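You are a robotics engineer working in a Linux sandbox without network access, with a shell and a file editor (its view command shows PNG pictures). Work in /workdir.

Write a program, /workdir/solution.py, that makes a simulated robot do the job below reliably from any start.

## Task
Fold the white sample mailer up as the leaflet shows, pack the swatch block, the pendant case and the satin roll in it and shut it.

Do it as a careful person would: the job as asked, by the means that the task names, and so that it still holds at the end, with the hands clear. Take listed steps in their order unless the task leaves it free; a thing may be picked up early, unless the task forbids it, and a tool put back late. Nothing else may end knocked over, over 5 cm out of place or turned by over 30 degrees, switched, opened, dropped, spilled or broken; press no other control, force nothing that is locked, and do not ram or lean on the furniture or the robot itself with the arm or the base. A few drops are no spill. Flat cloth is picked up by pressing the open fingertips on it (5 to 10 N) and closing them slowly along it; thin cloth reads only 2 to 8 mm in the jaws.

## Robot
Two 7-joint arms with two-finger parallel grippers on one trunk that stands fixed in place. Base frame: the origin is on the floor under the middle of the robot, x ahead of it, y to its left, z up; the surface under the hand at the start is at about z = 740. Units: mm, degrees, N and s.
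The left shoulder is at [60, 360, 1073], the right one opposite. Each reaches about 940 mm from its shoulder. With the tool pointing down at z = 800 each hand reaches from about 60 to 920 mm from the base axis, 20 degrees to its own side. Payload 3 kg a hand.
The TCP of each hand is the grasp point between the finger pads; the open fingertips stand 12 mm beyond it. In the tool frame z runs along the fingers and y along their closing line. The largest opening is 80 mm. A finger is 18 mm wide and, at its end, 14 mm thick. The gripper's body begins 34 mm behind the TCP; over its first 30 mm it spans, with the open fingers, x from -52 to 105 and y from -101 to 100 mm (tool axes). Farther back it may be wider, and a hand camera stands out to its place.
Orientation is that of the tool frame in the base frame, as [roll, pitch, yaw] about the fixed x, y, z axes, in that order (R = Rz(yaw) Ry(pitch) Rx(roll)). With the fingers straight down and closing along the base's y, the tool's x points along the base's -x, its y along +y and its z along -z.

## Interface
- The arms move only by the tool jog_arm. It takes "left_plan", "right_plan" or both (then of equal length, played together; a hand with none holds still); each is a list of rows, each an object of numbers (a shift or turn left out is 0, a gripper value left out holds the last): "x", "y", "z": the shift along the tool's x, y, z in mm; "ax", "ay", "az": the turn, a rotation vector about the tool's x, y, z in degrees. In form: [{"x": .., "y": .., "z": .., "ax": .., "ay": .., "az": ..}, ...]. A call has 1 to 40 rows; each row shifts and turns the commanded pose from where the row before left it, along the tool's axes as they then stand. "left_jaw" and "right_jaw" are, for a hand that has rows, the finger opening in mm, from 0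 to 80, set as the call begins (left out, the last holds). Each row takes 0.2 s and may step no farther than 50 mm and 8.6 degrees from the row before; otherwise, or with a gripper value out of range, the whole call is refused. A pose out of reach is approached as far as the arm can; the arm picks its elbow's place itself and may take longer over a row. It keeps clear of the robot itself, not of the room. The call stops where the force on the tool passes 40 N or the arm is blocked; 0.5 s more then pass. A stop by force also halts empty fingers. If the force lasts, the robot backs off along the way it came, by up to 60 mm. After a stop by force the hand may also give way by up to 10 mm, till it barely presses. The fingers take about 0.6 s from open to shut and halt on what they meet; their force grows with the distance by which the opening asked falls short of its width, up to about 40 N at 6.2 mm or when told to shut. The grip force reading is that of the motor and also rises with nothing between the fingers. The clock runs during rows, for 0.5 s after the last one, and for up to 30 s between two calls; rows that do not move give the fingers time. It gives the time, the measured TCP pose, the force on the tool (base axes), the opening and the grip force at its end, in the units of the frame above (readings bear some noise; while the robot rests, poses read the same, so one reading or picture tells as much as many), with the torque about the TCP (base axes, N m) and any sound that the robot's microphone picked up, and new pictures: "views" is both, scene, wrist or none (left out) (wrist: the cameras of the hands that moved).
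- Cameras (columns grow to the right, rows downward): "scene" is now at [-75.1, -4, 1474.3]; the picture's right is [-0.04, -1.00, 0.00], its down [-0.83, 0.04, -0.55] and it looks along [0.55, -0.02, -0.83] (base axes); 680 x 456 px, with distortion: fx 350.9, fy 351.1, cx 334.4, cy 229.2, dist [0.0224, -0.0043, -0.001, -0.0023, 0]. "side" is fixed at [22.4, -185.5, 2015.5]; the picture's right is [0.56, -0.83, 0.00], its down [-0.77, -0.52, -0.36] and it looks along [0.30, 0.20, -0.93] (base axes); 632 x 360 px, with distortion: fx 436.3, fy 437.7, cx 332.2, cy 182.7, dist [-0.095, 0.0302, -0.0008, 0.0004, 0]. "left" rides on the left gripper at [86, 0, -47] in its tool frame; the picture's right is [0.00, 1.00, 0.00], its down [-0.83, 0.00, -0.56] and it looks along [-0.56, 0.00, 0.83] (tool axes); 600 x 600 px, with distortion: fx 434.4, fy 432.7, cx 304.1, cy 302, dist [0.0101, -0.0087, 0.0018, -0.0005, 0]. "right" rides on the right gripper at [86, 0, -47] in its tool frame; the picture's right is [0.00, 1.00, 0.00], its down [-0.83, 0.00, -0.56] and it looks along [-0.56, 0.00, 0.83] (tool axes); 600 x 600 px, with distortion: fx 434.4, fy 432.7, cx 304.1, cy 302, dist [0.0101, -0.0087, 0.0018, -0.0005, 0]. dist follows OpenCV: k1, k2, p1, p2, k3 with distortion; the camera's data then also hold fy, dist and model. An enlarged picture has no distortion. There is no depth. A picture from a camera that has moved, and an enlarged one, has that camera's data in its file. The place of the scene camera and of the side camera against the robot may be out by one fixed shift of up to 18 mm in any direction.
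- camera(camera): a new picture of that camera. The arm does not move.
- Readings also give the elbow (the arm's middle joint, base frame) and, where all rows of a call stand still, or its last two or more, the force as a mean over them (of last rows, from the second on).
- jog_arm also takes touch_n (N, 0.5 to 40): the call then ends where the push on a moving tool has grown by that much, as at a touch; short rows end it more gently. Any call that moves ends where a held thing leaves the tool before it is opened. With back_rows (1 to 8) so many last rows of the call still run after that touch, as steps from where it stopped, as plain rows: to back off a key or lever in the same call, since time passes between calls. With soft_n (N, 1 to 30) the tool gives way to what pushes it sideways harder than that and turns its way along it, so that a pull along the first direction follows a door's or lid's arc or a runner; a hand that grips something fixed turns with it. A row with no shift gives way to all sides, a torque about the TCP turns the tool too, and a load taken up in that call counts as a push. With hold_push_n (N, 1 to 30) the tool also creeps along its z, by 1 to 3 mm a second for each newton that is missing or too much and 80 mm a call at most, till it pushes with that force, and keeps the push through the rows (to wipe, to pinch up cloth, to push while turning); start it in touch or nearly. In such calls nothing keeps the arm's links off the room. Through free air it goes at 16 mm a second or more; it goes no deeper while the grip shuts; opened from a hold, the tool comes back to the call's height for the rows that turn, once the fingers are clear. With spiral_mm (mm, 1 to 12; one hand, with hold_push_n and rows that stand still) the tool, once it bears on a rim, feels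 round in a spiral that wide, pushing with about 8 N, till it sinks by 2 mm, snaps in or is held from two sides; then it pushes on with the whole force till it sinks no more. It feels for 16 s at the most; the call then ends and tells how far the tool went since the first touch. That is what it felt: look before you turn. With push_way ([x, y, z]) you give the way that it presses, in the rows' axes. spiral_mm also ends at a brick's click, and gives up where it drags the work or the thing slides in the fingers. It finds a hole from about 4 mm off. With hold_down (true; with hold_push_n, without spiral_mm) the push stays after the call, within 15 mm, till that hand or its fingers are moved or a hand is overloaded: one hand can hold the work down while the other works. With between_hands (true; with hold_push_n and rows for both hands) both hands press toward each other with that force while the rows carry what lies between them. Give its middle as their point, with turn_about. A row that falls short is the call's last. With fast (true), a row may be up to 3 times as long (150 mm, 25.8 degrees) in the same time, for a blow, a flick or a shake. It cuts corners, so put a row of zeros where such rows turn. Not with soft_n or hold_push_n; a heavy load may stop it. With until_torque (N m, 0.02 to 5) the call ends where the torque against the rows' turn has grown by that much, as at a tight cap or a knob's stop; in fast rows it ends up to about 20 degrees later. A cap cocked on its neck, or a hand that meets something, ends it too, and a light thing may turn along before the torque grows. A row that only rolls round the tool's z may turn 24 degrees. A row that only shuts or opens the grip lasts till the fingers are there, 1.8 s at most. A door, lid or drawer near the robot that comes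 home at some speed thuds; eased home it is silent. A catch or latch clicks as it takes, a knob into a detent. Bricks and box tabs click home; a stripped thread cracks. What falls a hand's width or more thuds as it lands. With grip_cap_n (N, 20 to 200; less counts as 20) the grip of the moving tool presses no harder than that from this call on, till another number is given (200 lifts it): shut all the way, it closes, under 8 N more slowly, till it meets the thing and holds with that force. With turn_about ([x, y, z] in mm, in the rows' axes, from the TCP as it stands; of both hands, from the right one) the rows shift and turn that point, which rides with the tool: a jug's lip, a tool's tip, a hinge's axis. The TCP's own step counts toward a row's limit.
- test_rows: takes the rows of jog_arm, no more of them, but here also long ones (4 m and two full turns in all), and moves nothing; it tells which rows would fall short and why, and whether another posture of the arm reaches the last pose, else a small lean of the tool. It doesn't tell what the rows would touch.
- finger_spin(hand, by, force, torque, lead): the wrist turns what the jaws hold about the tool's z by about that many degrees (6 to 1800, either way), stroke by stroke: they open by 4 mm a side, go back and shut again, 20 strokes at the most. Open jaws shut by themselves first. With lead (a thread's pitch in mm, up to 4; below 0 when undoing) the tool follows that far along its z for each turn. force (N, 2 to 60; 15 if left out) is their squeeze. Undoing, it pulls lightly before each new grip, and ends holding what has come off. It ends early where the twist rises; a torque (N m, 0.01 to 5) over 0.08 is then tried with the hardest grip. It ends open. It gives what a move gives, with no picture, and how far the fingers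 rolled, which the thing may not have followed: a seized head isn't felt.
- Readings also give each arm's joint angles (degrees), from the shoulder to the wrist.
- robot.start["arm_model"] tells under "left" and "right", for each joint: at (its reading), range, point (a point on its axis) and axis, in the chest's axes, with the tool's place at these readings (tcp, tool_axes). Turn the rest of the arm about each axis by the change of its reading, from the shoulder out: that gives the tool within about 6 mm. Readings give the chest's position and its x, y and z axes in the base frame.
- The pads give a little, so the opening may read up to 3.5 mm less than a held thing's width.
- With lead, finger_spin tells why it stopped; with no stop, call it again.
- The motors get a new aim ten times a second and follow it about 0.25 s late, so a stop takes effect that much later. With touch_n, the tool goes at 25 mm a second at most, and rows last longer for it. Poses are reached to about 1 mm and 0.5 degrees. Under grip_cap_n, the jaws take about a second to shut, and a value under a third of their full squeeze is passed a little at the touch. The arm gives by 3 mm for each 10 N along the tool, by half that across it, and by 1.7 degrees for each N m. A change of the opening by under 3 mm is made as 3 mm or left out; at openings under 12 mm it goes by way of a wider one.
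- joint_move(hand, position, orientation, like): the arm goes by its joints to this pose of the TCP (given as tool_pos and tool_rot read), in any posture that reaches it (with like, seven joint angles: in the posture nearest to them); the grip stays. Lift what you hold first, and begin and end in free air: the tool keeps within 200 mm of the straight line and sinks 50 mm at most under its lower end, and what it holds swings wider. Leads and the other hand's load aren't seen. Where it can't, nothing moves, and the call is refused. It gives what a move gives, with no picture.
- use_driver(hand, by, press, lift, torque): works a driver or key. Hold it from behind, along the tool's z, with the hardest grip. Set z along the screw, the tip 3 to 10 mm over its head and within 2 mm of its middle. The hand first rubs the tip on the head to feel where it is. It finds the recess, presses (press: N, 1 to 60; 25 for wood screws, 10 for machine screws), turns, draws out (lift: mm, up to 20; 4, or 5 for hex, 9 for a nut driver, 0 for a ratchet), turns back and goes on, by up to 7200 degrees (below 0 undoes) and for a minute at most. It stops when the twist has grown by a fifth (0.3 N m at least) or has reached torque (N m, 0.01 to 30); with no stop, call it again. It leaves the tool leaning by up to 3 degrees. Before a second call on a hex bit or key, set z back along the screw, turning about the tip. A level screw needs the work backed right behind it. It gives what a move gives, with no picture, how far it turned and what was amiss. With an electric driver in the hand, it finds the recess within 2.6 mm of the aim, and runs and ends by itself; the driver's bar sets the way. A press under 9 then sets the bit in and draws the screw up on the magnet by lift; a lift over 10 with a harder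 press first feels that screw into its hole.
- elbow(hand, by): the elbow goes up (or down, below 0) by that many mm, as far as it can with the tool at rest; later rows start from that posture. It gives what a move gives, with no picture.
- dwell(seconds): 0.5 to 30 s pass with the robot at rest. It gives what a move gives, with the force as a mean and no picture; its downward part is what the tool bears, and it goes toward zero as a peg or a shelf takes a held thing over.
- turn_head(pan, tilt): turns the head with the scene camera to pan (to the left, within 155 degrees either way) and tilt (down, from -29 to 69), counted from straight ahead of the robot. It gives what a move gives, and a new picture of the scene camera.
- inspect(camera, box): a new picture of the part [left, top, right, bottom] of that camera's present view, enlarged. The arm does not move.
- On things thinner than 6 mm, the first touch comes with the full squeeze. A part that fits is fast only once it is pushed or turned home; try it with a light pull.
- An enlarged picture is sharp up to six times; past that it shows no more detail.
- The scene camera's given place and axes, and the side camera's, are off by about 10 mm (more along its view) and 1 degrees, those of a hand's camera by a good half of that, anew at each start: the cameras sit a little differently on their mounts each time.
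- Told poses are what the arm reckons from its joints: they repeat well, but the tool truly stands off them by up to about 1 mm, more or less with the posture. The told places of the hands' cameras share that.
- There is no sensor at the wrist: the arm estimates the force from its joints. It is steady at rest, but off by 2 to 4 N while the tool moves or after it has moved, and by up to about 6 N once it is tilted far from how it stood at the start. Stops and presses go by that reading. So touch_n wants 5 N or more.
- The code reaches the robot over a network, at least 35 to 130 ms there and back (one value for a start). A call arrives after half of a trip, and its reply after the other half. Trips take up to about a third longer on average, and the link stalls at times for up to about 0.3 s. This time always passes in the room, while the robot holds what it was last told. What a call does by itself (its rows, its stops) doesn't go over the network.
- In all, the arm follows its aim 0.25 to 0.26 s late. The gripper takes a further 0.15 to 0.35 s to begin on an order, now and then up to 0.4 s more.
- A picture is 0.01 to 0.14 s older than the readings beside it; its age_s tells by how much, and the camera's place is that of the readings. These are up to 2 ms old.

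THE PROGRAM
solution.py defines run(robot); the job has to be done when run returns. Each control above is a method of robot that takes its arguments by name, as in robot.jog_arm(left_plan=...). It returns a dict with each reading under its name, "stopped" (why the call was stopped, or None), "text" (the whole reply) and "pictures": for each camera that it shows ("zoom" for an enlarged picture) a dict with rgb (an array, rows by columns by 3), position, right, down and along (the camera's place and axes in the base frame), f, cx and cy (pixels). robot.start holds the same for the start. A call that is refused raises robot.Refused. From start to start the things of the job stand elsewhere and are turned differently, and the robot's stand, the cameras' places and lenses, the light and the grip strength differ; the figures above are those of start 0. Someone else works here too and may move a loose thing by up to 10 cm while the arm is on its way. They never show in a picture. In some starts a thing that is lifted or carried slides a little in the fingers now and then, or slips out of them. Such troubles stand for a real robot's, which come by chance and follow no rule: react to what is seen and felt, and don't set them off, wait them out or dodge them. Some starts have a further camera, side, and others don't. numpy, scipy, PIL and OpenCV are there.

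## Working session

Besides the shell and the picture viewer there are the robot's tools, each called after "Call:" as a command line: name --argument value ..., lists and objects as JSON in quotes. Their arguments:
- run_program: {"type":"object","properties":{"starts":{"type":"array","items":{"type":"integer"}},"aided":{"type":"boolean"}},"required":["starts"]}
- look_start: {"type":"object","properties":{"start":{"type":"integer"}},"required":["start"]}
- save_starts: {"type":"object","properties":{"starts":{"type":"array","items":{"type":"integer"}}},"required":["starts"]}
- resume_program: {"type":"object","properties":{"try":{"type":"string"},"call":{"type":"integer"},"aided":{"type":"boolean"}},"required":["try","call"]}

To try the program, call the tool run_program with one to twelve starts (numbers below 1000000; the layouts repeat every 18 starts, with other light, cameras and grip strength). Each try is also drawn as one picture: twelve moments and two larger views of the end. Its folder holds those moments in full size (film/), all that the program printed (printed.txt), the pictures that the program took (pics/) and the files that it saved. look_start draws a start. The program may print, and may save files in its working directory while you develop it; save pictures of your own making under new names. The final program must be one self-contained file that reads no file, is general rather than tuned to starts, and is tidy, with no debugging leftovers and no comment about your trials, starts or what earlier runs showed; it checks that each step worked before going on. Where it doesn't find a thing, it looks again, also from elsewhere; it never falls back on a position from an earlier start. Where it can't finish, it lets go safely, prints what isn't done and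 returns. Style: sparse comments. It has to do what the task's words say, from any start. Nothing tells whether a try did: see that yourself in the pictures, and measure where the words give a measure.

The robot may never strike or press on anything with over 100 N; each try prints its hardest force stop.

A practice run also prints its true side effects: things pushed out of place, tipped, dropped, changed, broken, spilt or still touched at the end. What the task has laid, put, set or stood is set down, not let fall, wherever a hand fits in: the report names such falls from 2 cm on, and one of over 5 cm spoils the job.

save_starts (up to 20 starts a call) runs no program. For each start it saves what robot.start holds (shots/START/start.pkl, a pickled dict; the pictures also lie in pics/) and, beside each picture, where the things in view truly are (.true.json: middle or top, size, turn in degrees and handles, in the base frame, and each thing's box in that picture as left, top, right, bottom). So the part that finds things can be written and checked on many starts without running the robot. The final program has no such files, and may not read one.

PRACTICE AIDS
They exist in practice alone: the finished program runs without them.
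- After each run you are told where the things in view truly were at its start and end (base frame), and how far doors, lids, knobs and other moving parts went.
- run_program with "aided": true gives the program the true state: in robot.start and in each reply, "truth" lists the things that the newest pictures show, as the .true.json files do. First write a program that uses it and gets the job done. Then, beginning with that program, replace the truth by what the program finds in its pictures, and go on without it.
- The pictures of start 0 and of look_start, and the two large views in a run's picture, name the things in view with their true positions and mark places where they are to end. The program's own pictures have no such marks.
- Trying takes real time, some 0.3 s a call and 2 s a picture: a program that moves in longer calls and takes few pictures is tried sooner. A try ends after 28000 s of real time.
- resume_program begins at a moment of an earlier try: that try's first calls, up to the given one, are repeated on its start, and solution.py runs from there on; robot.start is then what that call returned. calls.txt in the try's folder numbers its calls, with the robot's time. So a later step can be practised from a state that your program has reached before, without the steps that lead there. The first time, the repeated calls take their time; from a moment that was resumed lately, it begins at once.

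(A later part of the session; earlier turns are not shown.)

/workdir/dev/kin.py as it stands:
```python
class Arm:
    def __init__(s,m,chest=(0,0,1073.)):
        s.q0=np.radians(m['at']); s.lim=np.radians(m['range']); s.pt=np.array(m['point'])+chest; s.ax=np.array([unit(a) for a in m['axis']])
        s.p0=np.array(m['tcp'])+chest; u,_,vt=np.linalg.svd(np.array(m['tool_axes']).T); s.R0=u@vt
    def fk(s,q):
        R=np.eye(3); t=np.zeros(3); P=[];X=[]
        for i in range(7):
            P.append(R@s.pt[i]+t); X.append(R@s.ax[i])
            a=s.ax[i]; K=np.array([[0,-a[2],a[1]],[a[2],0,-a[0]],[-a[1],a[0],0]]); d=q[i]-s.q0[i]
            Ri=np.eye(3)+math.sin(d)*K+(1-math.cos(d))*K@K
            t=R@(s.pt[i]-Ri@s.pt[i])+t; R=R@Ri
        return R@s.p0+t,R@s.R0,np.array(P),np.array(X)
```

```bash
cd /workdir; ls; ls dev; cat dev/mk.sh; cat dev/lib.py dev/mv.py
```

```text
__pycache__
dev
pics
runs
shots
solution.py
start0
e1.py
e10.py
e11.py
e12.py
e13.py
e14.py
e15.py
e16.py
e17.py
e18.py
e19.py
e2.py
e20.py
e21.py
e22.py
e23.py
e3.py
e4.py
e5.py
e6.py
e7.py
e8.py
e9.py
geo.py
kin.py
lg
lib.py
mk.sh
model.py
mon.py
mv.py
s_back.py
s_front.py
s_lid.py
s_pack.py
s_side.py
t1.py
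t2.py
t3.py
t4.py
t5.py
t6.py
t7.py
t8.py
t9.py
viz.py
#!/bin/bash
cd /workdir/dev; cat lib.py kin.py model.py mv.py "$@" | sed 's/^def run(robot)/def main(robot)/' > ../solution.py
cat >> ../solution.py <<'F'
def run(robot):
    try: main(robot)
    except Halt: pass
F
python3 -m py_compile ../solution.py
import numpy as np, json, math
from scipy.spatial.transform import Rotation as Rot
np.set_printoptions(precision=1, suppress=True, linewidth=200)
A=lambda *a: np.array(a,float)
def unit(v):
    v=np.asarray(v,float); return v/np.linalg.norm(v)
def rotv(axis,deg): return Rot.from_rotvec(unit(axis)*np.radians(deg)).as_matrix()
def frame(z,x=None,y=None):
    z=unit(z)
    if x is not None:
        x=np.asarray(x,float); x=unit(x-z*(x@z)); y=np.cross(z,x)
    else:
        y=np.asarray(y,float); y=unit(y-z*(y@z)); x=np.cross(y,z)
    return np.column_stack([x,y,z])
SH={'back wall':'B','front wall':'F','lid':'lid','tuck flap':'tuck'}
for a,c in (('left','L'),('right','R')):
    SH.update({a+' back ear':c+'be',a+' front ear':c+'fe',a+' outer wall':c+'o',a+' wall top':c+'t',a+' inner wall':c+'i',a+' lid wing':c+'w'})
class Halt(Exception): pass
class Bot:
    def __init__(s,robot):
        s.r=robot; s.last=robot.start; s.truth={}; s.n=0; s.note(robot.start); s.cmd={h:s.pose(h) for h in ('left','right')}
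    def halt(s):
        s.call('camera',camera='scene'); log('HALT',s.angles(),s.truth['m']['centre'],s.truth['m']['yaw']); raise Halt()
    def note(s,r):
        if 'left_tool_pos' in r: s.last=r
        for t in r.get('truth') or []: s.truth[t['name'].replace('white sample mailer','m').strip()]=dict(t,time=s.last['time'])
        return r
    def call(s,name,**k):
        s.n+=1
        return s.note(getattr(s.r,name)(**k))
    def pose(s,h):
        return np.array(s.last[h+'_tool_pos'],float),Rot.from_euler('xyz',s.last[h+'_tool_rot'],degrees=True).as_matrix()
    def force(s,h): return np.array(s.last[h+'_force'])
    def go(s,left=None,right=None,step=30,turn=7,**k):
        W={h:w for h,w in (('left',left),('right',right)) if w is not None}
        W={h:([w] if isinstance(w,tuple) else list(w)) for h,w in W.items()}
        m=max(len(w) for w in W.values())
        for h in W: W[h]=[s.cmd[h]]+W[h]+[W[h][-1]]*(m-len(W[h]))
        rows={h:[] for h in W}
        for i in range(m):
            n=1
            for h,w in W.items():
                n=max(n,math.ceil(np.linalg.norm(w[i+1][0]-w[i][0])/step-1e-6),math.ceil(np.degrees(Rot.from_matrix(w[i][1].T@w[i+1][1]).magnitude())/turn-1e-6))
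            for h,w in W.items():
                (p0,R0),(p1,R1)=w[i],w[i+1]
                rv=Rot.from_matrix(R0.T@R1).as_rotvec()/n
                for j in range(n):
                    R=R0@Rot.from_rotvec(rv*j).as_matrix()
                    d=R.T@(p1-p0)/n; a=np.degrees(rv)
                    rows[h].append(dict(x=float(d[0]),y=float(d[1]),z=float(d[2]),ax=float(a[0]),ay=float(a[1]),az=float(a[2])))
        N=len(next(iter(rows.values())))
        views=k.pop('views',None)
        for i in range(0,N,40):
            kk=dict(k)
            if views and i+40>=N: kk['views']=views
            r=s.call('jog_arm',**{h+'_plan':rows[h][i:i+40] for h in rows},**kk)
            if r['stopped']:
                if 'as much as was asked' not in r['stopped']: log('  stopped:',s.n,r['stopped'][:100]); s.halt()
                break
        for h,w in W.items():
            e=np.linalg.norm(s.pose(h)[0]-w[-1][0])
            s.cmd[h]=s.pose(h) if (r['stopped'] or e>8 or 'hold_push_n' in k) else w[-1]
            if e>15 and 'hold_push_n' not in k and not r['stopped']:
                log('  SHORT',h,round(e,1),[l for l in r['text'].split('\n') if ': [' not in l and '_' not in l.split(':')[0]])
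                if e>25: s.halt()
        if 'sound' in r['text'] or 'heard' in r['text']: log('  SOUND',s.n,[l for l in r['text'].split('\n') if 'sound' in l or 'heard' in l])
        return r
    def wait(s,hands,n=3,**k):
        r=s.call('jog_arm',**{h+'_plan':[dict(x=0)]*n for h in hands},**k)
        if 'hold_push_n' in k:
            for h in hands: s.cmd[h]=s.pose(h)
        return r
    def angles(s,fresh=True):
        return ' '.join(f"{SH[n[2:]]}={t['now']:.0f}" for n,t in sorted(s.truth.items()) if 'now' in t and n.startswith('m ') and abs(t['now'])>1.5 and (not fresh or t['time']>=s.last['time']-.5))
class Box:
    def __init__(s,c,yaw,z=740.):
        a=np.radians(yaw); s.yaw=yaw; s.c=A(c[0],c[1],z); s.M=np.array([[np.cos(a),-np.sin(a),0],[np.sin(a),np.cos(a),0],[0,0,1]])
    def P(s,*p): return s.c+s.M@np.array(p if len(p)==3 else p[0],float)
    def inv(s,p): return s.M.T@(np.asarray(p,float)-s.c)
    def at(s,p,R,pt=(0,0,0)):
        R=s.M@R
        return (s.P(p)-R@np.array(pt,float),R)
def tbox(b):
    m=b.truth['m']; return Box(m['centre'],m['yaw'])
U,V,W=np.eye(3)
LOG=open('log.txt','w')
def log(*a): print(*a,file=LOG,flush=True)
def report(b,tag,views='scene'):
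    if views: b.call('camera',camera=views)
    m=b.truth['m']
    log(b.n,tag,'|',b.angles(),'| m',m['centre'],m['yaw'],m['tilt'],'F',b.force('left'),b.force('right'))
def zoom(b,P,hw=60,camera='scene'):
    p=b.cam; X=np.asarray(P,float)-p['position']; z=X@p['along']
    q=A(p['f']*(X@p['right'])/z+p['cx'],p['f']*(X@p['down'])/z+p['cy'])
    return b.call('inspect',camera=camera,box=[int(max(0,q[0]-hw*1.5)),int(max(0,q[1]-hw)),int(min(679,q[0]+hw*1.5)),int(min(455,q[1]+hw))])

def tip(b,B,h,pt):
    p,R=b.pose(h); return B.inv(p+R@A(*pt))
def st(b,B,h,pt,tag):
    p,R=b.cmd[h]
    log(b.n,tag,'tip',tip(b,B,h,pt),'cmd',B.inv(p+R@A(*pt)),'F',B.M.T@b.force(h),'gap',b.last[h+'_finger_gap'])
def ori(xdir,lu=0,lv=0):
    a=np.radians(xdir); R=frame(z=-W,x=A(np.cos(a),np.sin(a),0)); l=math.hypot(lu,lv)
    return rotv(A(-lv,lu,0),l)@R if l>1e-6 else R
def hori(xdir,lean):
    a=np.radians(xdir); return ori(xdir,lean*np.cos(a),lean*np.sin(a))
def ik(a,p,R,q,it=60,pull=.15):
    q=q.copy()
    for k in range(it):
        pp,RR,P,X=a.fk(q)
        e=np.r_[(p-pp)/300,Rot.from_matrix(R@RR.T).as_rotvec()]
        J=np.vstack([np.cross(X,pp-P).T/300,X.T]); Ji=J.T@np.linalg.inv(J@J.T+1e-4*np.eye(6))
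        d=Ji@e
        if k<it-6:
            mid=a.lim.mean(1); half=(a.lim[:,1]-a.lim[:,0])/2
            g=-((q-mid)/half)**7*2; g[2]-=q[2]*.5
            d+=(np.eye(7)-Ji@J)@g*pull
        n=np.abs(d).max()
        q=np.clip(q+d*min(1,.35/max(n,1e-9)),a.lim[:,0],a.lim[:,1])
        if n<1e-4: break
    pp,RR,_,_=a.fk(q)
    return q,np.linalg.norm(p-pp)+5*np.degrees(Rot.from_matrix(R@RR.T).magnitude())
def posture(a,poses):
    best=None
    for j7 in (-170,-45,80):
        q=np.radians([20,10,0,125,0,50,j7]); Q=[]; m=1e9
        for p,R in poses:
            q,e=ik(a,p,R,q); Q.append(q); m=min(m,np.degrees(min((q-a.lim[:,0]).min(),(a.lim[:,1]-q).min()))-e)
        if best is None or m>best[0]: best=(m,Q[0])
    return best
def jmove(b,h,pose,then=()):
    m,q=posture(b.arm[h],[pose]+list(then))
    r=b.call('joint_move',hand=h,position=[float(x) for x in pose[0]],orientation=[float(x) for x in Rot.from_matrix(pose[1]).as_euler('xyz',degrees=True)],like=[float(x) for x in np.degrees(q)])
    b.cmd[h]=pose if np.linalg.norm(b.pose(h)[0]-pose[0])<4 else b.pose(h)
    if m<5 or r['stopped']: log('  jmove',h,'margin',round(m),r['stopped'],r[h+'_joint angles'])
def up(pose,d): return (pose[0]+A(0,0,d),pose[1])
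def setup(robot):
    b=Bot(robot); b.arm={h:Arm(MODEL[h]) for h in MODEL}; return b
def park(b,h):
    p,R=b.cmd[h]; s=1 if h=='left' else -1
    b.go(**{h:(A(p[0],p[1],max(p[2],1000)),R)},step=45)
    jmove(b,h,(A(380,520 if s>0 else -330,1080),frame(z=-W,x=A(-1,0,0))))
def box(b):
    b.call('camera',camera='scene'); return tbox(b)
def touch(b,B,h,p,R,pt,above=7,n=6):
    b.go(**{h:B.at(A(*p)+A(0,0,above),R,pt)})
    r=b.go(**{h:B.at(A(*p)-A(0,0,6),R,pt)},touch_n=n,step=2)
    return tip(b,B,h,pt)[2]
def way(b,h,d): return [float(x) for x in b.cmd[h][1].T@unit(d)]
def hold(b,B,h,p,R,pt=(0,0,12),n=24):
    d=-W-.33*B.M.T@unit((B.P(p)-A(60,360 if h=='left' else -360,0))*A(1,1,0))
    b.go(**{h:B.at(A(*p)+A(0,0,10),R,pt)}); f0=b.force(h)
    b.go(**{h:B.at(A(*p)-A(0,0,6),R,pt)},touch_n=6,step=2)
    b.wait([h],5,hold_push_n=n,hold_down=True,push_way=way(b,h,B.M@d)); b.bias=f0
    log('hold',B.M.T@(b.force(h)-f0))
def sync(b,h): b.cmd[h]=b.pose(h)
def lift(b,h,d):
    b.go(**{h:up(b.cmd[h],d)},step=45); sync(b,h)
def ang(b,n): return b.truth['m '+n]['now']

def unhold(b,h,d=30):
    sync(b,h); b.go(**{h:up(b.cmd[h],d)},step=15); sync(b,h)
def rep(b,B,t,h=None,q=None):
    b.call('camera',camera='scene'); b.call('camera',camera='side'); m=b.truth['m']
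    log(b.n,t,'|',b.angles(),'| m',B.inv(m['centre'])[:2],round(m['yaw']-B.yaw),m['tilt'],'L',B.M.T@b.force('left'),'R',B.M.T@b.force('right'),tip(b,B,h,q) if h else '')
```

```bash
cd /workdir/dev; cat s_front.py s_back.py s_side.py s_pack.py s_lid.py e23.py
```

```text
def cs(a): return np.cos(np.radians(a)),np.sin(np.radians(a))
def front(b,B):
    RL=hori(-90,-35); pt=(-6,0,12); u=40; q=(0,-14,12)
    hp=(-25,15,3)
    jmove(b,'left',B.at(A(*hp)+A(0,0,200),RL,pt),[B.at(hp,RL,pt)])
    hold(b,B,'left',hp,RL,pt,n=25)
    R=ori(0,0,1)
    jmove(b,'right',B.at((u+60,-150,150),R,q),[B.at((u,-130,0),R,q),B.at((u,-30,10),R,q)])
    b.go(right=B.at((u,-130,30),R,q),right_jaw=0)
    h=touch(b,B,'right',(u,-117,3),R,q)-3
    b.go(right=[B.at((u,-117,h+7),R,q),B.at((u,-129,h+7),R,q),B.at((u,-129,h+.4),R,q)]); f0=b.force('right')
    h+=.4
    b.go(right=B.at((u,-120,h),R,q),step=3)
    n=-(B.M.T@(b.force('right')-f0))[1]; r0=48.5-np.clip((13-n)*.35,-1,3)
    b.go(right=B.at((u,-71.5-r0,h),R,q),step=3)
    def arc(a,r,lv=0): return B.at((u,-71.5-r*cs(a)[0],h+r*cs(a)[1]),ori(0,min(12,max(0,a-45)*.3),lv),q)
    b.go(right=[arc(a,r0,1) for a in np.arange(4,46,4)]); rep(b,B,45,'right',q)
    b.go(right=[arc(a,47-(a-50)*.1,-(a-45)*.25) for a in np.arange(50,91,8)]+[arc(a,43.5,-12) for a in np.arange(98,131,8)])
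    unhold(b,'left'); b.go(left=B.at((-100,150,200),RL,pt),step=45)
    b.go(right=B.at((u,-39,10),ori(0,12,-8),q),touch_n=14,step=2); rep(b,B,'end','right',q)
    p=tip(b,B,'right',q); a0=np.degrees(np.arctan2(p[2]-h,-71.5-p[1]))
    b.go(right=[arc(a,43.5,-10) for a in np.arange(a0-4,66,-6)]+[arc(66,80,-10)]); rep(b,B,'rel')
def carry(b,B,T,u=30,wide=False):
    R=ori(0,0,-6)
    jmove(b,'right',B.at((u,-80,110),R),[T.at((u,-80,45),R)])
    b.go(right=B.at((u,-80,90),R),right_jaw=50)
    b.go(right=B.at((u,-77,44),R))
    b.wait(['right'],1,right_jaw=0,grip_cap_n=20); b.wait(['right'],4); rep(b,B,'grip'); log('gap',b.last['right_finger_gap'],b.last['right_grasp_force'])
    c=B.P(u,-77,0); d=T.P(u,-77,0); path=[]; c1=A(c[0]+10,max(c[1]+70,d[1]+60),c[2]) if wide else c; K=Box((0,0),B.yaw); K.c=c1; path=[K.at((0,0,45.5),R)]; c=c1
    for t in np.linspace(0,1,13):
        K=Box((0,0),B.yaw+(T.yaw-B.yaw)*t); K.c=c+(d-c)*t
        path.append(K.at((0,0,45.5),R))
    b.go(right=path+[T.at((u,-77,44),R)],turn=3,step=15)
    b.wait(['right'],4,right_jaw=30); b.go(right=T.at((u,-80,100),R)); rep(b,T,'moved')
def back(b,B):
    RH=hori(-90,25); hp=(-20,-44,3); k=(6,0,12)
    jmove(b,'right',B.at(A(*hp)+A(0,0,120),RH,(0,0,12)),[B.at(hp,RH,(0,0,12))])
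    b.go(right=[B.at((-20,-25,80),RH,k),B.at((-20,-32,20),RH,k)],right_jaw=0)
    hold(b,B,'right',hp,RH,(6,0,12),n=22)
    q=(0,-14,12); R=ori(180,0,-1); u=0; h=0
    def pol(th,r,lean,off=0): return B.at((u,71.5+r*cs(th)[0]-off*cs(lean)[1],h+r*cs(th)[1]-off*cs(lean)[0]),hori(90,lean),(-9,0,12))
    jmove(b,'left',B.at((u,318,150),R,q),[B.at((u,318,0),R,q),pol(70,120,50),pol(88,43,42),pol(138,43,10)])
    b.go(left=B.at((u,300,30),R,q),left_jaw=0)
    h=touch(b,B,'left',(u,300,3),R,q)-3; log('table',h)
    b.go(left=[B.at((u,300,h+7),R,q),B.at((u,316,h+7),R,q),B.at((u,316,h+.4),R,q)]); h+=.4
    b.go(left=B.at((u,307.5,h),R,q),step=3)
    b.go(left=[B.at((u,71.5+(236-a*.16)*cs(a)[0],h+(236-a*.16)*cs(a)[1]),R,q) for a in np.arange(2,31,2)])
    b.go(left=[B.at((u,71.5+(239-a*.26)*cs(a)[0],h+(239-a*.26)*cs(a)[1]),R,q) for a in np.arange(28,9,-3)])
    b.go(left=B.at((u,314,h+40),R,q),step=3); rep(b,B,'off','left',q)
    q=(-9,0,12)
    b.go(left=[B.at((u,330,45),R,(0,-14,12)),B.at((u,335,40),hori(90,18),q),B.at((u,325,8),hori(90,18),q)])
    b.go(left=pol(6,236,18,17),step=8)
    for a0,a1 in ((8,16),(18,30)):
        b.go(left=[pol(a,236-a*.12,min(58,18+(a-6)*2),17) for a in np.arange(a0,a1+1,2)])
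    def at(v,w,lean): return B.at((u,v,h+w),hori(90,lean),q)
    b.go(left=[pol(*x) for x in ((40,213,66),(50,211,70),(60,208,74),(71,205,76))],step=12); rep(b,B,71,'left',q)
    b.go(left=[pol(*x) for x in ((70,165,76),(69,120,64),(70,80,55))],step=10); rep(b,B,70,'left',q)
    b.go(left=[at(106,74,40),at(113,68,25),at(112,45,25)],step=10); rep(b,B,'hop','left',q)
    b.go(left=[at(108,31,25),at(95,35,34)]+[pol(*x) for x in ((68,42,37),(80,42,39),(95,42,36),(110,42,30),(118,41.5,25),(124,39.5,22))],step=8); rep(b,B,124,'left',q)
    b.go(left=[pol(a,40,22-(a-124)*.4) for a in np.arange(126,150,2)],touch_n=10); rep(b,B,'end','left',q)
    p=tip(b,B,'left',q); a0=np.degrees(np.arctan2(p[2]-h,p[1]-71.5))
    b.go(left=[pol(a,41,min(42,14+(140-a)*.6)) for a in np.arange(a0-4,68,-4)]+[B.at((u,150,50),hori(90,42),q),B.at((u,220,150),hori(90,20),q)]); rep(b,B,'rel')
    unhold(b,'right',14); b.go(right=[B.at((-20,-32,20),RH,k),B.at((-20,-25,80),RH,k),B.at((-20,-60,120),RH,k)]); rep(b,B,'free','left',q)
def sori(s,xd,lu=0,lv=0): return ori(xd if s>0 else 180-xd,s*lu,lv)
def hand(s): return 'right' if s>0 else 'left'
def ear_pt(s,k,wall,a,d,h,off=0):
    c,n=cs(a); cb,sb=cs(wall); t=d*n-off*c
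    return (s*(104.7+d*c+off*n),k*(71.5+h*cb-t*sb),1.5+h*sb+t*cb)
def back_ear(s,wall,top):
    q=(0,s*54,12); e=(-9,s*54,12)
    p=A(*ear_pt(s,1,wall,0,56,30,16))
    P=[(p+A(s*55,0,40),sori(s,0,25),q),(p+A(s*55,0,0),sori(s,0,25),q),(p,sori(s,0,25),q)]
    for a in range(0,91,15):
        l=np.interp(a,(0,45,90),(25,18,12)); P.append((ear_pt(s,1,wall,a,56,30,2),sori(s,-a,l*cs(a)[0]+a/18,-l*cs(a)[1]),q))
    arc=lambda a: (ear_pt(s,1,wall,a,50,30,1.5),sori(s,-90,5,-np.interp(a,(90,150),(12,18))),e)
    P+=[arc(a) for a in np.linspace(100,top,8)]
    return P,[arc(a) for a in np.linspace(top-8,80,12)]+[arc(62),(A(*arc(62)[0])+A(s*15,0,55),)+arc(62)[1:]]
def front_ear(s,wall,top,lu=0,lv=0):
    R=sori(s,-90,lu,lv); q=(0,s*47,12)
    def arc(a,x=0):
        c,n=cs(a); return (ear_pt(s,-1,wall,a,np.interp(a,(130,170),(50,46)),30,9*abs(c)+7*abs(n)+1.5+x),R,q)
    p=A(*arc(0,16)[0])
    P=[(p+A(s*20,0,60),R,q),(p+A(s*20,0,0),R,q),(p,R,q)]+[arc(a) for a in np.linspace(0,top,15)]
    return P,[arc(a) for a in np.linspace(top-8,80,12)]+[arc(66),(A(*arc(66)[0])+A(s*15,0,55),R,q)]
def brace(b,B,s,first=True):
    h=hand(s); R=sori(s,-90,8); p=(s*135,0,3); q=(0,0,12)
    if first: jmove(b,h,B.at((s*150,0,130),R,q),[B.at(p,R,q)])
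    b.go(**{h:B.at((s*135,0,80),R,q),h+'_jaw':0})
    hold(b,B,h,p,R,q,n=20)
def away(b,B,s):
    h=hand(s); unhold(b,h,14); p,R=b.cmd[h]
    b.go(**{h:(B.P(s*190,0,110),R)})
def ear(b,B,s,paths,jm=True):
    h=hand(s); P,Q=[[B.at(*x) for x in X] for X in paths]
    if jm: jmove(b,h,up(P[0],60),P)
    b.go(**{h:P[:3],h+'_jaw':80})
    n=len(P); m=3+(n-3)//3
    for i,j in ((3,m),(m,m+(n-3)//3),(m+(n-3)//3,n)):
        b.go(**{h:P[i:j]},step=10); rep(b,B,'ear',h,(0,s*54,12))
    b.go(**{h:Q},step=8); rep(b,B,'rel')
def erect(b,B,s,k,stay=False):
    h=hand(s); b.wait([h],1,**{h+'_jaw':0})
    R=sori(s,-90,14,-14 if k>0 else 0); q=(k*6,0,12)
    arc=lambda a,r: B.at((s*110,k*(71.5+r*cs(a)[0]),1.5+r*cs(a)[1]),R,q)
    b.go(**{h:[B.at((s*135,0,90),R,q),arc(100,88),arc(100,68)]})
    b.go(**{h:[arc(a,66) for a in range(104,137,4)]},touch_n=10); rep(b,B,'up',h,q)
    if stay:
        b.wait([h],5,hold_push_n=20,hold_down=True,push_way=way(b,h,B.M@(-W-.33*B.M.T@unit((b.cmd[h][0]-A(60,-s*360,0))*A(1,1,0))))); rep(b,B,'stay',h,q)
        return
    b.go(**{h:[arc(a,66+(136-a)*.1) for a in range(133,111,-3)]+[arc(112,90),B.at((s*160,0,100),R,q)]}); rep(b,B,'rel')
def roll(b,B,s,jm=False):
    h=hand(s); g=56; v=0 if s>0 else 8
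    def out(u,w,l=-1,g=g): return B.at((s*u,v,w+z),sori(s,-90,l),(0,s*(g/2+14),12))
    def inn(u,w,l,g): return B.at((s*u,v,w+z),sori(s,-90,l),(0,s*g/2,12))
    def go(P,tag=None,**k):
        b.go(**{h:P},**k)
        if tag is not None: rep(b,B,tag,h,(0,s*(g/2+14),12))
    z=0
    if jm: jmove(b,h,out(200,120),[out(228,0),inn(99,13,0,10)])
    go([out(200,90),out(230,30)],**{h+'_jaw':g})
    z=touch(b,B,h,(s*228,v,0),sori(s,-90,-1),(0,s*(g/2+14),12)); log('table',z)
    go([out(228,7),out(226,7),out(226,.4)]); go(out(216,.4),'pre',step=3)
    arc=lambda a,r,l=-1: out(108+r*cs(a)[0],.4+r*cs(a)[1],l)
    go([out(*x) for x in ((215.3,3),(214.2,8),(212,16),(208,27),(203,38))],'lift')
    go([out(*x) for x in ((206,33),(209,28),(212,23),(215,19),(218,16),(221,14),(226,13),(226,.6))],'low')
    go([out(217,.6)]+[arc(a,r) for a,r in ((3,107.5),(8,106),(15,104),(22,102.5),(30,101.5),(38,101))],38)
    go([arc(a,101) for a in range(44,77,8)],76)
    go([arc(a,101,(a-76)*.3) for a in range(82,101,6)],100)
    top=lambda a,r,l: out(108+r*cs(a)[0],54.5+r*cs(a)[1],l)
    go([top(a,50,8) for a in range(118,151,8)],150)
    go([top(a,50,10) for a in range(158,183,8)],182)
    go([inn(74,43,10,g)],step=5)
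    for g,u,w,l in ((44,75,34,7),(35,77,22,3),(28,83,16,1),(22,88,13,0)):
        go([inn(u,w,l,g)]*2,**{h+'_jaw':g},grip_cap_n=30)
    rep(b,B,'near')
    go([inn(99.3,13,0,10.5)]*8,'pinch',**{h+'_jaw':10.5}); log('gap',b.last[h+'_finger_gap'],b.last[h+'_grasp_force'])
    for i in range(3):
        r=b.wait([h],8,hold_push_n=25); rep(b,B,'press',h,(0,s*5,12)); log(r.get('heard'),r['stopped'])
        if 'click' in r['text']: break
def clamp(b,B,s):
    h=hand(s); R=sori(s,-90); q=(0,0,12); b.wait([h],2,**{h+'_jaw':26}); unhold(b,h,14)
    b.go(**{h:B.at((s*104.5,0,16),R,q)}); b.go(**{h:[B.at((s*104.5,-52,16),R,q),B.at((s*104.5,-52,11),R,q)]})
    b.wait([h],3,hold_push_n=8); b.wait([h],6,**{h+'_jaw':0},grip_cap_n=20); b.wait([h],5,hold_push_n=18,hold_down=True)
def unclamp(b,B,s):
    h=hand(s); sync(b,h); b.wait([h],4,**{h+'_jaw':30}); lift(b,h,90)
def undouble(b,B):
    R=ori(180); q=(0,0,12)
    unhold(b,'left',12); b.go(left=[B.at((-100,-5,70),R,q),B.at((-110,-30,90),R,q),B.at((-190,-30,120),R,q)]); rep(b,B,'undouble')
def double(b,B,u0=-106,u1=-94):
    h='left'; R=ori(180,0,3); q=(0,0,12)
    jmove(b,h,B.at((-170,0,130),R,q),[B.at((u1,0,48),R,q)])
    b.go(left=[B.at((u0,5,95),R,q),B.at((u0,12,70),R,q)],left_jaw=80); f0=b.force(h)
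    b.go(left=B.at((u0,12,52),R,q),touch_n=5,step=2); rep(b,B,'touch',h,q)
    def rows(du,dv,n,**k):
        d=b.cmd[h][1].T@B.M@A(du,dv,0)/n
        b.call('jog_arm',left_plan=[dict(x=float(d[0]),y=float(d[1]))]*n,**k); sync(b,h)
    rows(0,-16,8,hold_push_n=12); rep(b,B,'drag',h,q)
    for g in (73,66,59,52,45,38):
        rows((u1-u0)/6,.5,5,hold_push_n=22,left_jaw=g); rep(b,B,g,h,q)
    b.wait([h],5,hold_push_n=22,hold_down=True); rep(b,B,'hold',h,q)
def pack(b,B):
    for name,(u,v),wd,lean,sym in (('swatch block',(-44,2),45,0,180),('satin roll',(42,31),52,12,0),('pendant case',(42,-26),52,0,90)):
        b.call('camera',camera='scene'); t=b.truth[name]; log(t)
        yaw=t['yaw'] if sym else 0
        if sym==180 and t['size'][0]<t['size'][1]: yaw+=90
        if sym: yaw=(yaw+sym/2)%sym-sym/2
        K=Box(t['centre'],yaw-90); R=hori(-90,lean); q=(0,0,12); d=10 if lean else 12
        z=t['centre'][2]+9-740-d
        b.go(right=[K.at((0,0,130),R,q),K.at((0,0,z+25),R,q)],right_jaw=wd+16,step=45)
        b.go(right=K.at((0,0,z),R,q),step=10)
        b.wait(['right'],7,right_jaw=0,grip_cap_n=20); log('gap',b.last['right_finger_gap'],b.last['right_grasp_force'])
        b.go(right=[K.at((0,0,110),R,q),B.at((u,v-25,110),R,q),B.at((u,v-10,75),R,q),B.at((u,v,45),R,q)],step=40)
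        b.go(right=B.at((u,v,18 if lean else 12),R,q),step=8); log('F',b.force('right'))
        b.wait(['right'],4,right_jaw=wd+8)
        b.go(right=[B.at((u,v,45),R,q),B.at((u,v-10,75),R,q),B.at((u,v-25,130),R,q)]); rep(b,B,name)
def lid_frame(wall,lid):
    c,n=cs(wall+lid); return A(0,71.5+52.8*cs(wall)[0],1.5+52.8*cs(wall)[1]),A(0,c,n),A(0,-n,c)
def wing_pose(s,L,u,n,a,q,pitch=28,l=100):
    o,e,N=L; d=s*U*cs(a)[0]+N*cs(a)[1]
    return (o+s*U*u+N*n+e*l,frame(z=-d*cs(pitch)[0]-e*cs(pitch)[1],x=e),q)
def twist_path(s,L,a,d): return wing_pose(s,L,97.3+d*cs(a)[0],d*cs(a)[1],a,(0,0,12))
def push_path(s,L,u,n,g): return wing_pose(s,L,u,n-g/2,0,(9,0,12),l=106)
def wings(b,B,L):
    def go(f,X,tag=None,jaw=None,**k):
        if jaw is not None: k.update(left_jaw=jaw,right_jaw=jaw)
        b.go(**{hand(s):[B.at(*f(s,L,*x)) for x in X] for s in (1,-1)},**k)
        if tag is not None: rep(b,B,tag); log('gap',b.last['left_finger_gap'],b.last['right_finger_gap'])
    for s in (1,-1): jmove(b,hand(s),up(B.at(*twist_path(s,L,0,100)),40),[B.at(*twist_path(s,L,*x)) for x in ((0,22),(55,22))]+[B.at(*push_path(s,L,72,4,6))])
    go(twist_path,[(0,90),(0,22)],jaw=50)
    go(twist_path,[(0,22)]*7,'pinch',jaw=0,grip_cap_n=20)
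    go(twist_path,[(a,22) for a in range(5,56,5)],'twist')
    go(twist_path,[(a,22) for a in range(50,29,-5)]+[(30,22)]*2)
    go(twist_path,[(30,22)]*3,jaw=36)
    go(twist_path,[(30,62)],'rel')
    go(push_path,[(152,15,36),(137,15,36)],'edge')
    go(push_path,[(132,18,36),(127,24,36),(120,29.5,36),(110,33,36),(99,33.5,36),(90,32.5,36)],100,step=6)
    go(push_path,[(90,28,30)]*2+[(82,27.5,30)],120,jaw=30,step=4)
    go(push_path,[(82,20,22)]*2+[(70,19.5,22)],140,jaw=22,step=4)
    go(push_path,[(70,10,12)]*2+[(70,3,5)]*6,180,jaw=0,step=4)
    go(push_path,[(70,10,12)]*4,jaw=12)
    go(push_path,[(70,20,22)]*2+[(82,20,22)],jaw=22,step=4)
    go(push_path,[(82,28,30)]*2+[(90,28,30),(100,28,30),(112,28,30)],'rel',jaw=30,step=3)
    go(push_path,[(190,28,30)],'off')
LID,TUCK,UT=139.2,46.5,35
def lid_axes(lam): c,n=cs(lam); return A(0,-n,c),A(0,-c,-n)
def tuck_grip(o,lam,tau,d):
    t=lid_axes(lam+tau)[0]; return (o+UT*U+LID*lid_axes(lam)[0]+d*t,frame(z=-t,x=-U),(0,0,12))
def tuck_push(o,lam,tau,d,g=46,off=0):
    t,m=lid_axes(lam+tau); p=o+UT*U+LID*lid_axes(lam)[0]
    if d>=TUCK: return (p+TUCK*t-1.5*m*cs(tau)[1]+W*off,ori(180,0,15),(0,-g/2-7,12))
    psi=np.degrees(np.arcsin((d*cs(tau)[1]+1.5-1.5*cs(tau)[0])/g))
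    return (p+d*t-1.5*m,ori(180,0,90-lam-psi),(0,-g/2,12))
def lid_press(o,lam,psi,g=46,l=100,off=0):
    e,N=lid_axes(lam); return (o+UT*U+l*e-(1.5+off)*N,ori(180,0,90-lam-psi),(0,g/2,12))
PUSH=[(0,27,47),(2,38,47),(5,50,47),(8,61,47),(12,72,47),(17,82,38),(22,90,36),(28,94,33),(35,98,31),(42,101,28),(50,103,26),(57,105,24),(65,106,23),(71,106,22),(76,106,22)]
def shut(b,B,o):
    R=hori(0,42); p=(110.5,0,55)
    jmove(b,'right',B.at((170,0,150),R,(0,0,12)),[B.at(p,R,(0,0,12))]); b.wait(['right'],4,right_jaw=0)
    b.go(right=B.at((110.5,0,65),R,(0,0,12))); b.go(right=B.at((110.5,0,48),R,(0,0,12)),touch_n=6,step=2)
    b.wait(['right'],5,hold_push_n=20,hold_down=True,push_way=way(b,'right',B.M@A(-.05,0,-1))); rep(b,B,'hold','right',(0,0,12))
    def go(f,X,tag=None,jaw=None,**k):
        if jaw is not None: k.update(left_jaw=jaw)
        b.go(left=[B.at(*f(o,*x)) for x in X],**k)
        if tag is not None: rep(b,B,tag)
    jmove(b,'left',B.at(*tuck_grip(o,-4,0,110)),[B.at(*tuck_grip(o,-4,55,18))]+[B.at(*tuck_push(o,*x)) for x in PUSH[::4]])
    go(tuck_grip,[(-4,0,80),(-4,0,18)],jaw=46)
    go(tuck_grip,[(-4,0,18)]*7,jaw=0,grip_cap_n=20)
    go(tuck_grip,[(-4,a,18) for a in range(5,56,5)],'twist')
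    go(tuck_grip,[(-4+(55-a)/7,a,18) for a in range(51,26,-4)]+[(0,27,18)]*2)
    go(tuck_grip,[(0,27,18)]*3,jaw=46); go(tuck_grip,[(0,27,62)],'rel')
    go(tuck_push,[(0,27,47,46,20),(0,27,47,46,3)],'edge')
    for i in range(0,15,3): go(tuck_push,PUSH[i:i+3],PUSH[i+2],step=8)
    go(lid_press,[(77,20),(78,10),(80,2)],'roll',step=5)
    go(lid_press,[(86,2),(92,2)],'press',step=4)
    go(lid_press,[(90,2),(90,2,46,100,30),(90,2,46,100,100)],'off')
    unhold(b,'right',14); b.go(right=B.at((170,0,130),R,(0,0,12))); rep(b,B,'free'); b.call('dwell',seconds=20); park(b,'left'); rep(b,B,'later')
def run(robot):
    b=setup(robot); B=box(b); shut(b,B,lid_frame(89.2,0)[0])
```

```bash
cd /workdir/dev; sed -i 's/def lid_press(o,lam,psi,g=46,l=100,off=0)/def lid_press(o,lam,psi,g=46,l=95,off=0)/; s/(90,2,46,100,30),(90,2,46,100,100)/(90,2,46,95,30),(90,2,46,95,100)/' s_lid.py; ./mk.sh s_front.py s_side.py s_lid.py e23.py; cat lg mon.py viz.py kin.py; head -c 1500 model.py
```

```text
#!/bin/bash
cd /workdir; d=$(ls -d runs/* | tail -1); echo $d $(tail -1 $d/calls.txt); grep -v '^\[\]' $d/log.txt | sed -E 's/[LR](be|fe|i|o|t)=(8[4-9]|9[0-4]) //g'
import sys,glob
from PIL import Image
fs=sys.argv[2:]; H=int(sys.argv[1]); im=[Image.open(f).convert('RGB') for f in fs]; im=[m.resize((m.width*H//m.height,H)) for m in im]
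n=len(im); c=n if n<=3 else (n+1)//2 if n<=8 else 4; w=max(m.width for m in im)
o=Image.new('RGB',(w*c,H*((n+c-1)//c)))
for i,m in enumerate(im): o.paste(m,(i%c*w,i//c*H))
o.save('/workdir/pics/a.png')
import numpy as np, json, cv2, glob
from PIL import Image
def load(f):
    d=json.load(open(f.replace('.png','.json'))); d={k:(np.array(v) if isinstance(v,list) else v) for k,v in d.items()}; d['rgb']=np.array(Image.open(f).convert('RGB')); return d
def project(p,X):
    X=np.asarray(X,float)-p['position']; z=X@p['along']; x=X@p['right']/z; y=X@p['down']/z
    if 'dist' in p:
        k1,k2,p1,p2,k3=p['dist']; r=x*x+y*y; g=1+k1*r+k2*r*r+k3*r**3
        x,y=x*g+2*p1*x*y+p2*(r+2*x*x),y*g+p1*(r+2*y*y)+2*p2*x*y
    return np.stack([p['f']*x+p['cx'],p.get('fy',p['f'])*y+p['cy']],-1)
def rect(p,c,u,v,ur,vr,s):
    U,V=np.meshgrid(np.arange(ur[0],ur[1],1/s),np.arange(vr[1],vr[0],-1/s))
    q=project(p,c+U[...,None]*u+V[...,None]*v).astype(np.float32)
    return cv2.remap(p['rgb'],q[...,0],q[...,1],cv2.INTER_CUBIC)
class Arm:
    def __init__(s,m,chest=(0,0,1073.)):
        s.q0=np.radians(m['at']); s.lim=np.radians(m['range']); s.pt=np.array(m['point'])+chest; s.ax=np.array([unit(a) for a in m['axis']])
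        s.p0=np.array(m['tcp'])+chest; u,_,vt=np.linalg.svd(np.array(m['tool_axes']).T); s.R0=u@vt
    def fk(s,q):
        R=np.eye(3); t=np.zeros(3); P=[];X=[]
        for i in range(7):
            P.append(R@s.pt[i]+t); X.append(R@s.ax[i])
            a=s.ax[i]; K=np.array([[0,-a[2],a[1]],[a[2],0,-a[0]],[-a[1],a[0],0]]); d=q[i]-s.q0[i]
            Ri=np.eye(3)+math.sin(d)*K+(1-math.cos(d))*K@K
            t=R@(s.pt[i]-Ri@s.pt[i])+t; R=R@Ri
        return R@s.p0+t,R@s.R0,np.array(P),np.array(X)
MODEL={'left': {'at': [29.21, -3.69, 5.54, 128.78, 0.42, 54.9, 34.48], 'range': [[-164.0, 164.0], [-99.0, 99.0], [-164.0, 164.0], [6.0, 174.0], [-164.0, 164.0], [-33.0, 179.0], [-209.0, 119.0]], 'point': [[60.0, 360.0, 0.0], [60.0, 360.0, 0.0], [42.3, 369.9, 315.3], [109.9, 323.0, 320.6], [407.6, 117.7, 167.3], [407.6, 117.7, 167.3], [480.1, 67.9, 60.3]], 'axis': [[0.0, 0.0, -1.0], [0.4881, 0.8728, 0.0], [0.0561, -0.0314, -0.9979], [0.5698, 0.8217, 0.0062], [-0.6743, 0.4632, 0.5751], [0.5664, 0.8242, 0.0002], [0.0, -0.0003, 1.0]], 'slides': [False, False, False, False, False, False, False], 'tcp': [480.1, 67.9, -39.7], 'tool_axes': [[-1.0, 0.0002, 0.0], [0.0002, 1.0, 0.0003], [0.0, 0.0003, -1.0]]}, 'right': {'at': [5.68, -14.61, 6.74, 133.13, 1.92, 61.38, 11.22], 'range': [[-164.0, 164.0], [-99.0, 99.0], [-164.0, 164.0], [6.0, 174.0], [-164.0, 164.0], [-33.0, 179.0], [-209.0, 119.0]], 'point': [[60.0, -360.0, 0.0], [60.0, -360.0, 0.0], [-19.3, -367.9, 305.8], [58.6, -350.4, 326.4], [427.4, -274.0, 215.0], [427.4, -274.0, 215.0], [513.7, -256.8, 108.1]], 'axis': [[0.0, 0.0, 1.0], [-0.099, 0.9951, 0.0], [-0.251, -0.025, 0.9677], [-0.2113, 0.977, -0.0296], [0.861, 0.1717, -0.4787], [-0.1957, 0.9807, -0.0002], [0.0005, -0.0001, -1.0]], 'slides': [False, False, False, False, False,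 False, False], 'tcp': [513.8, -256.8, 8.1], 'tool_axes': [[-1.0, -0.0011, -0.0005], [-0.0011, 1.0, -0.0001], [0.0005, -0.0001, -1.0]]}}
```

Call:
resume_program --try "056_start3" --call 370 --aided true

```text
start 3: the program ran to its end; ended at 467 s after 36 calls; force stops 1, the hardest at 42 N; side effects: sample mailer lid is still touched; picture: runs/057_start3/film.png
truly, at the start (base frame, mm): white sample mailer middle [355.0, 95.0, 741.0], turned -101.0 degrees; swatch block middle [497.0, -161.0, 758.0], turned 12.0 degrees; white sample mailer inside top [359.0, 94.0, 743.0], turned -101.0 degrees; pendant case middle [510.0, -245.0, 758.0], turned 5.0 degrees; satin roll middle [522.0, -329.0, 758.0], turned 9.0 degrees; white sample mailer back wall middle [452.0, 76.0, 741.0], turned to -0.0 degrees (shut 90.0, open 0.0); mailing box lid middle [797.0, -336.0, 900.0], turned to 25.8 degrees (shut 0.0, open 125.0); white sample mailer lid middle [546.0, 58.0, 741.0], turned to 0.0 degrees (shut 90.0, open 0.0); white sample mailer left lid wing middle [572.0, 172.0, 741.0], turned to 0.0 degrees (shut 90.0, open 0.0); white sample mailer left back ear middle [477.0, 211.0, 741.0], turned to 0.0 degrees (shut 90.0, open 0.0); white sample mailer right lid wing middle [527.0, -57.0, 741.0], turned to 0.0 degrees (shut 90.0, open 0.0); white sample mailer right back ear middle [424.0, -58.0, 741.0], turned to 0.0 degrees (shut 90.0, open 0.0); white sample mailer tuck flap middle [637.0, 40.0, 741.0], turned to 0.0 degrees (shut 90.0, open 0.0); white sample mailer left outer wall middle [381.0, 228.0, 741.0], turned to 0.0 degrees (shut 90.0, open 0.0); white sample mailer right outer wall middle [329.0, -37.0, 741.0], turned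 to 0.0 degrees (shut 90.0, open 0.0); white sample mailer left wall top middle [387.0, 257.0, 741.0], turned to 0.0 degrees (shut 90.0, open 0.0)
truly, at the end (base frame, mm): white sample mailer middle [427.0, 249.0, 744.0], turned -89.0 degrees; swatch block middle [454.0, 224.0, 756.0], turned 0.0 degrees; white sample mailer inside top [431.0, 249.0, 746.0], turned -89.0 degrees; white sample mailer right outer wall middle [427.0, 140.0, 771.0], turned to 89.5 degrees (shut 90.0, open 0.0); white sample mailer right wall top middle [426.0, 143.0, 797.0], turned to 90.6 degrees (shut 90.0, open 0.0); white sample mailer right lid wing middle [421.0, 153.0, 789.0], turned to 95.7 degrees (shut 90.0, open 0.0); white sample mailer lid middle [425.0, 249.0, 808.0], turned to 79.9 degrees (shut 90.0, open 0.0); white sample mailer tuck flap middle [333.0, 248.0, 818.0], turned to 0.5 degrees (shut 90.0, open 0.0); white sample mailer front wall middle [355.0, 248.0, 768.0], turned to 90.6 degrees (shut 90.0, open 0.0); white sample mailer back wall middle [497.0, 249.0, 774.0], turned to 91.4 degrees (shut 90.0, open 0.0); white sample mailer left lid wing middle [419.0, 344.0, 789.0], turned to 94.3 degrees (shut 90.0, open 0.0); white sample mailer left wall top middle [424.0, 354.0, 797.0], turned to 85.1 degrees (shut 90.0, open 0.0); white sample mailer left inner wall middle [425.0, 350.0, 772.0], turned to 94.1 degrees (shut 90.0, open 0.0); white sample mailer left outer wall middle [425.0, 357.0, 771.0], turned to 89.5 degrees (shut 90.0, open 0.0); sample board middle [510.0, -245.0, 744.0], turned 9.0 degrees
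truly, parts that move: white sample mailer back wall turns from 90 (shut) to 0 (open) degrees: -0 at the start, -0 to 91.4 on the way, 91.4 at the end; mailing box lid turns from 0 (shut) to 125 (open) degrees: 25.8 at the start, 25.8 to 25.8 on the way, 25.8 at the end; white sample mailer lid turns from 90 (shut) to 0 (open) degrees: 0 at the start, -4.6 to 80.1 on the way, 79.9 at the end; white sample mailer left lid wing turns from 90 (shut) to 0 (open) degrees: 0 at the start, 0 to 172 on the way, 94.3 at the end; white sample mailer left back ear turns from 90 (shut) to 0 (open) degrees: 0 at the start, 0 to 0 on the way, 0 at the end; white sample mailer right lid wing turns from 90 (shut) to 0 (open) degrees: 0 at the start, -0.4 to 172 on the way, 95.7 at the end; white sample mailer right back ear turns from 90 (shut) to 0 (open) degrees: 0 at the start, 0 to 0 on the way, 0 at the end; white sample mailer tuck flap turns from 90 (shut) to 0 (open) degrees: 0 at the start, -2.1 to 6.6 on the way, 0.5 at the end
```

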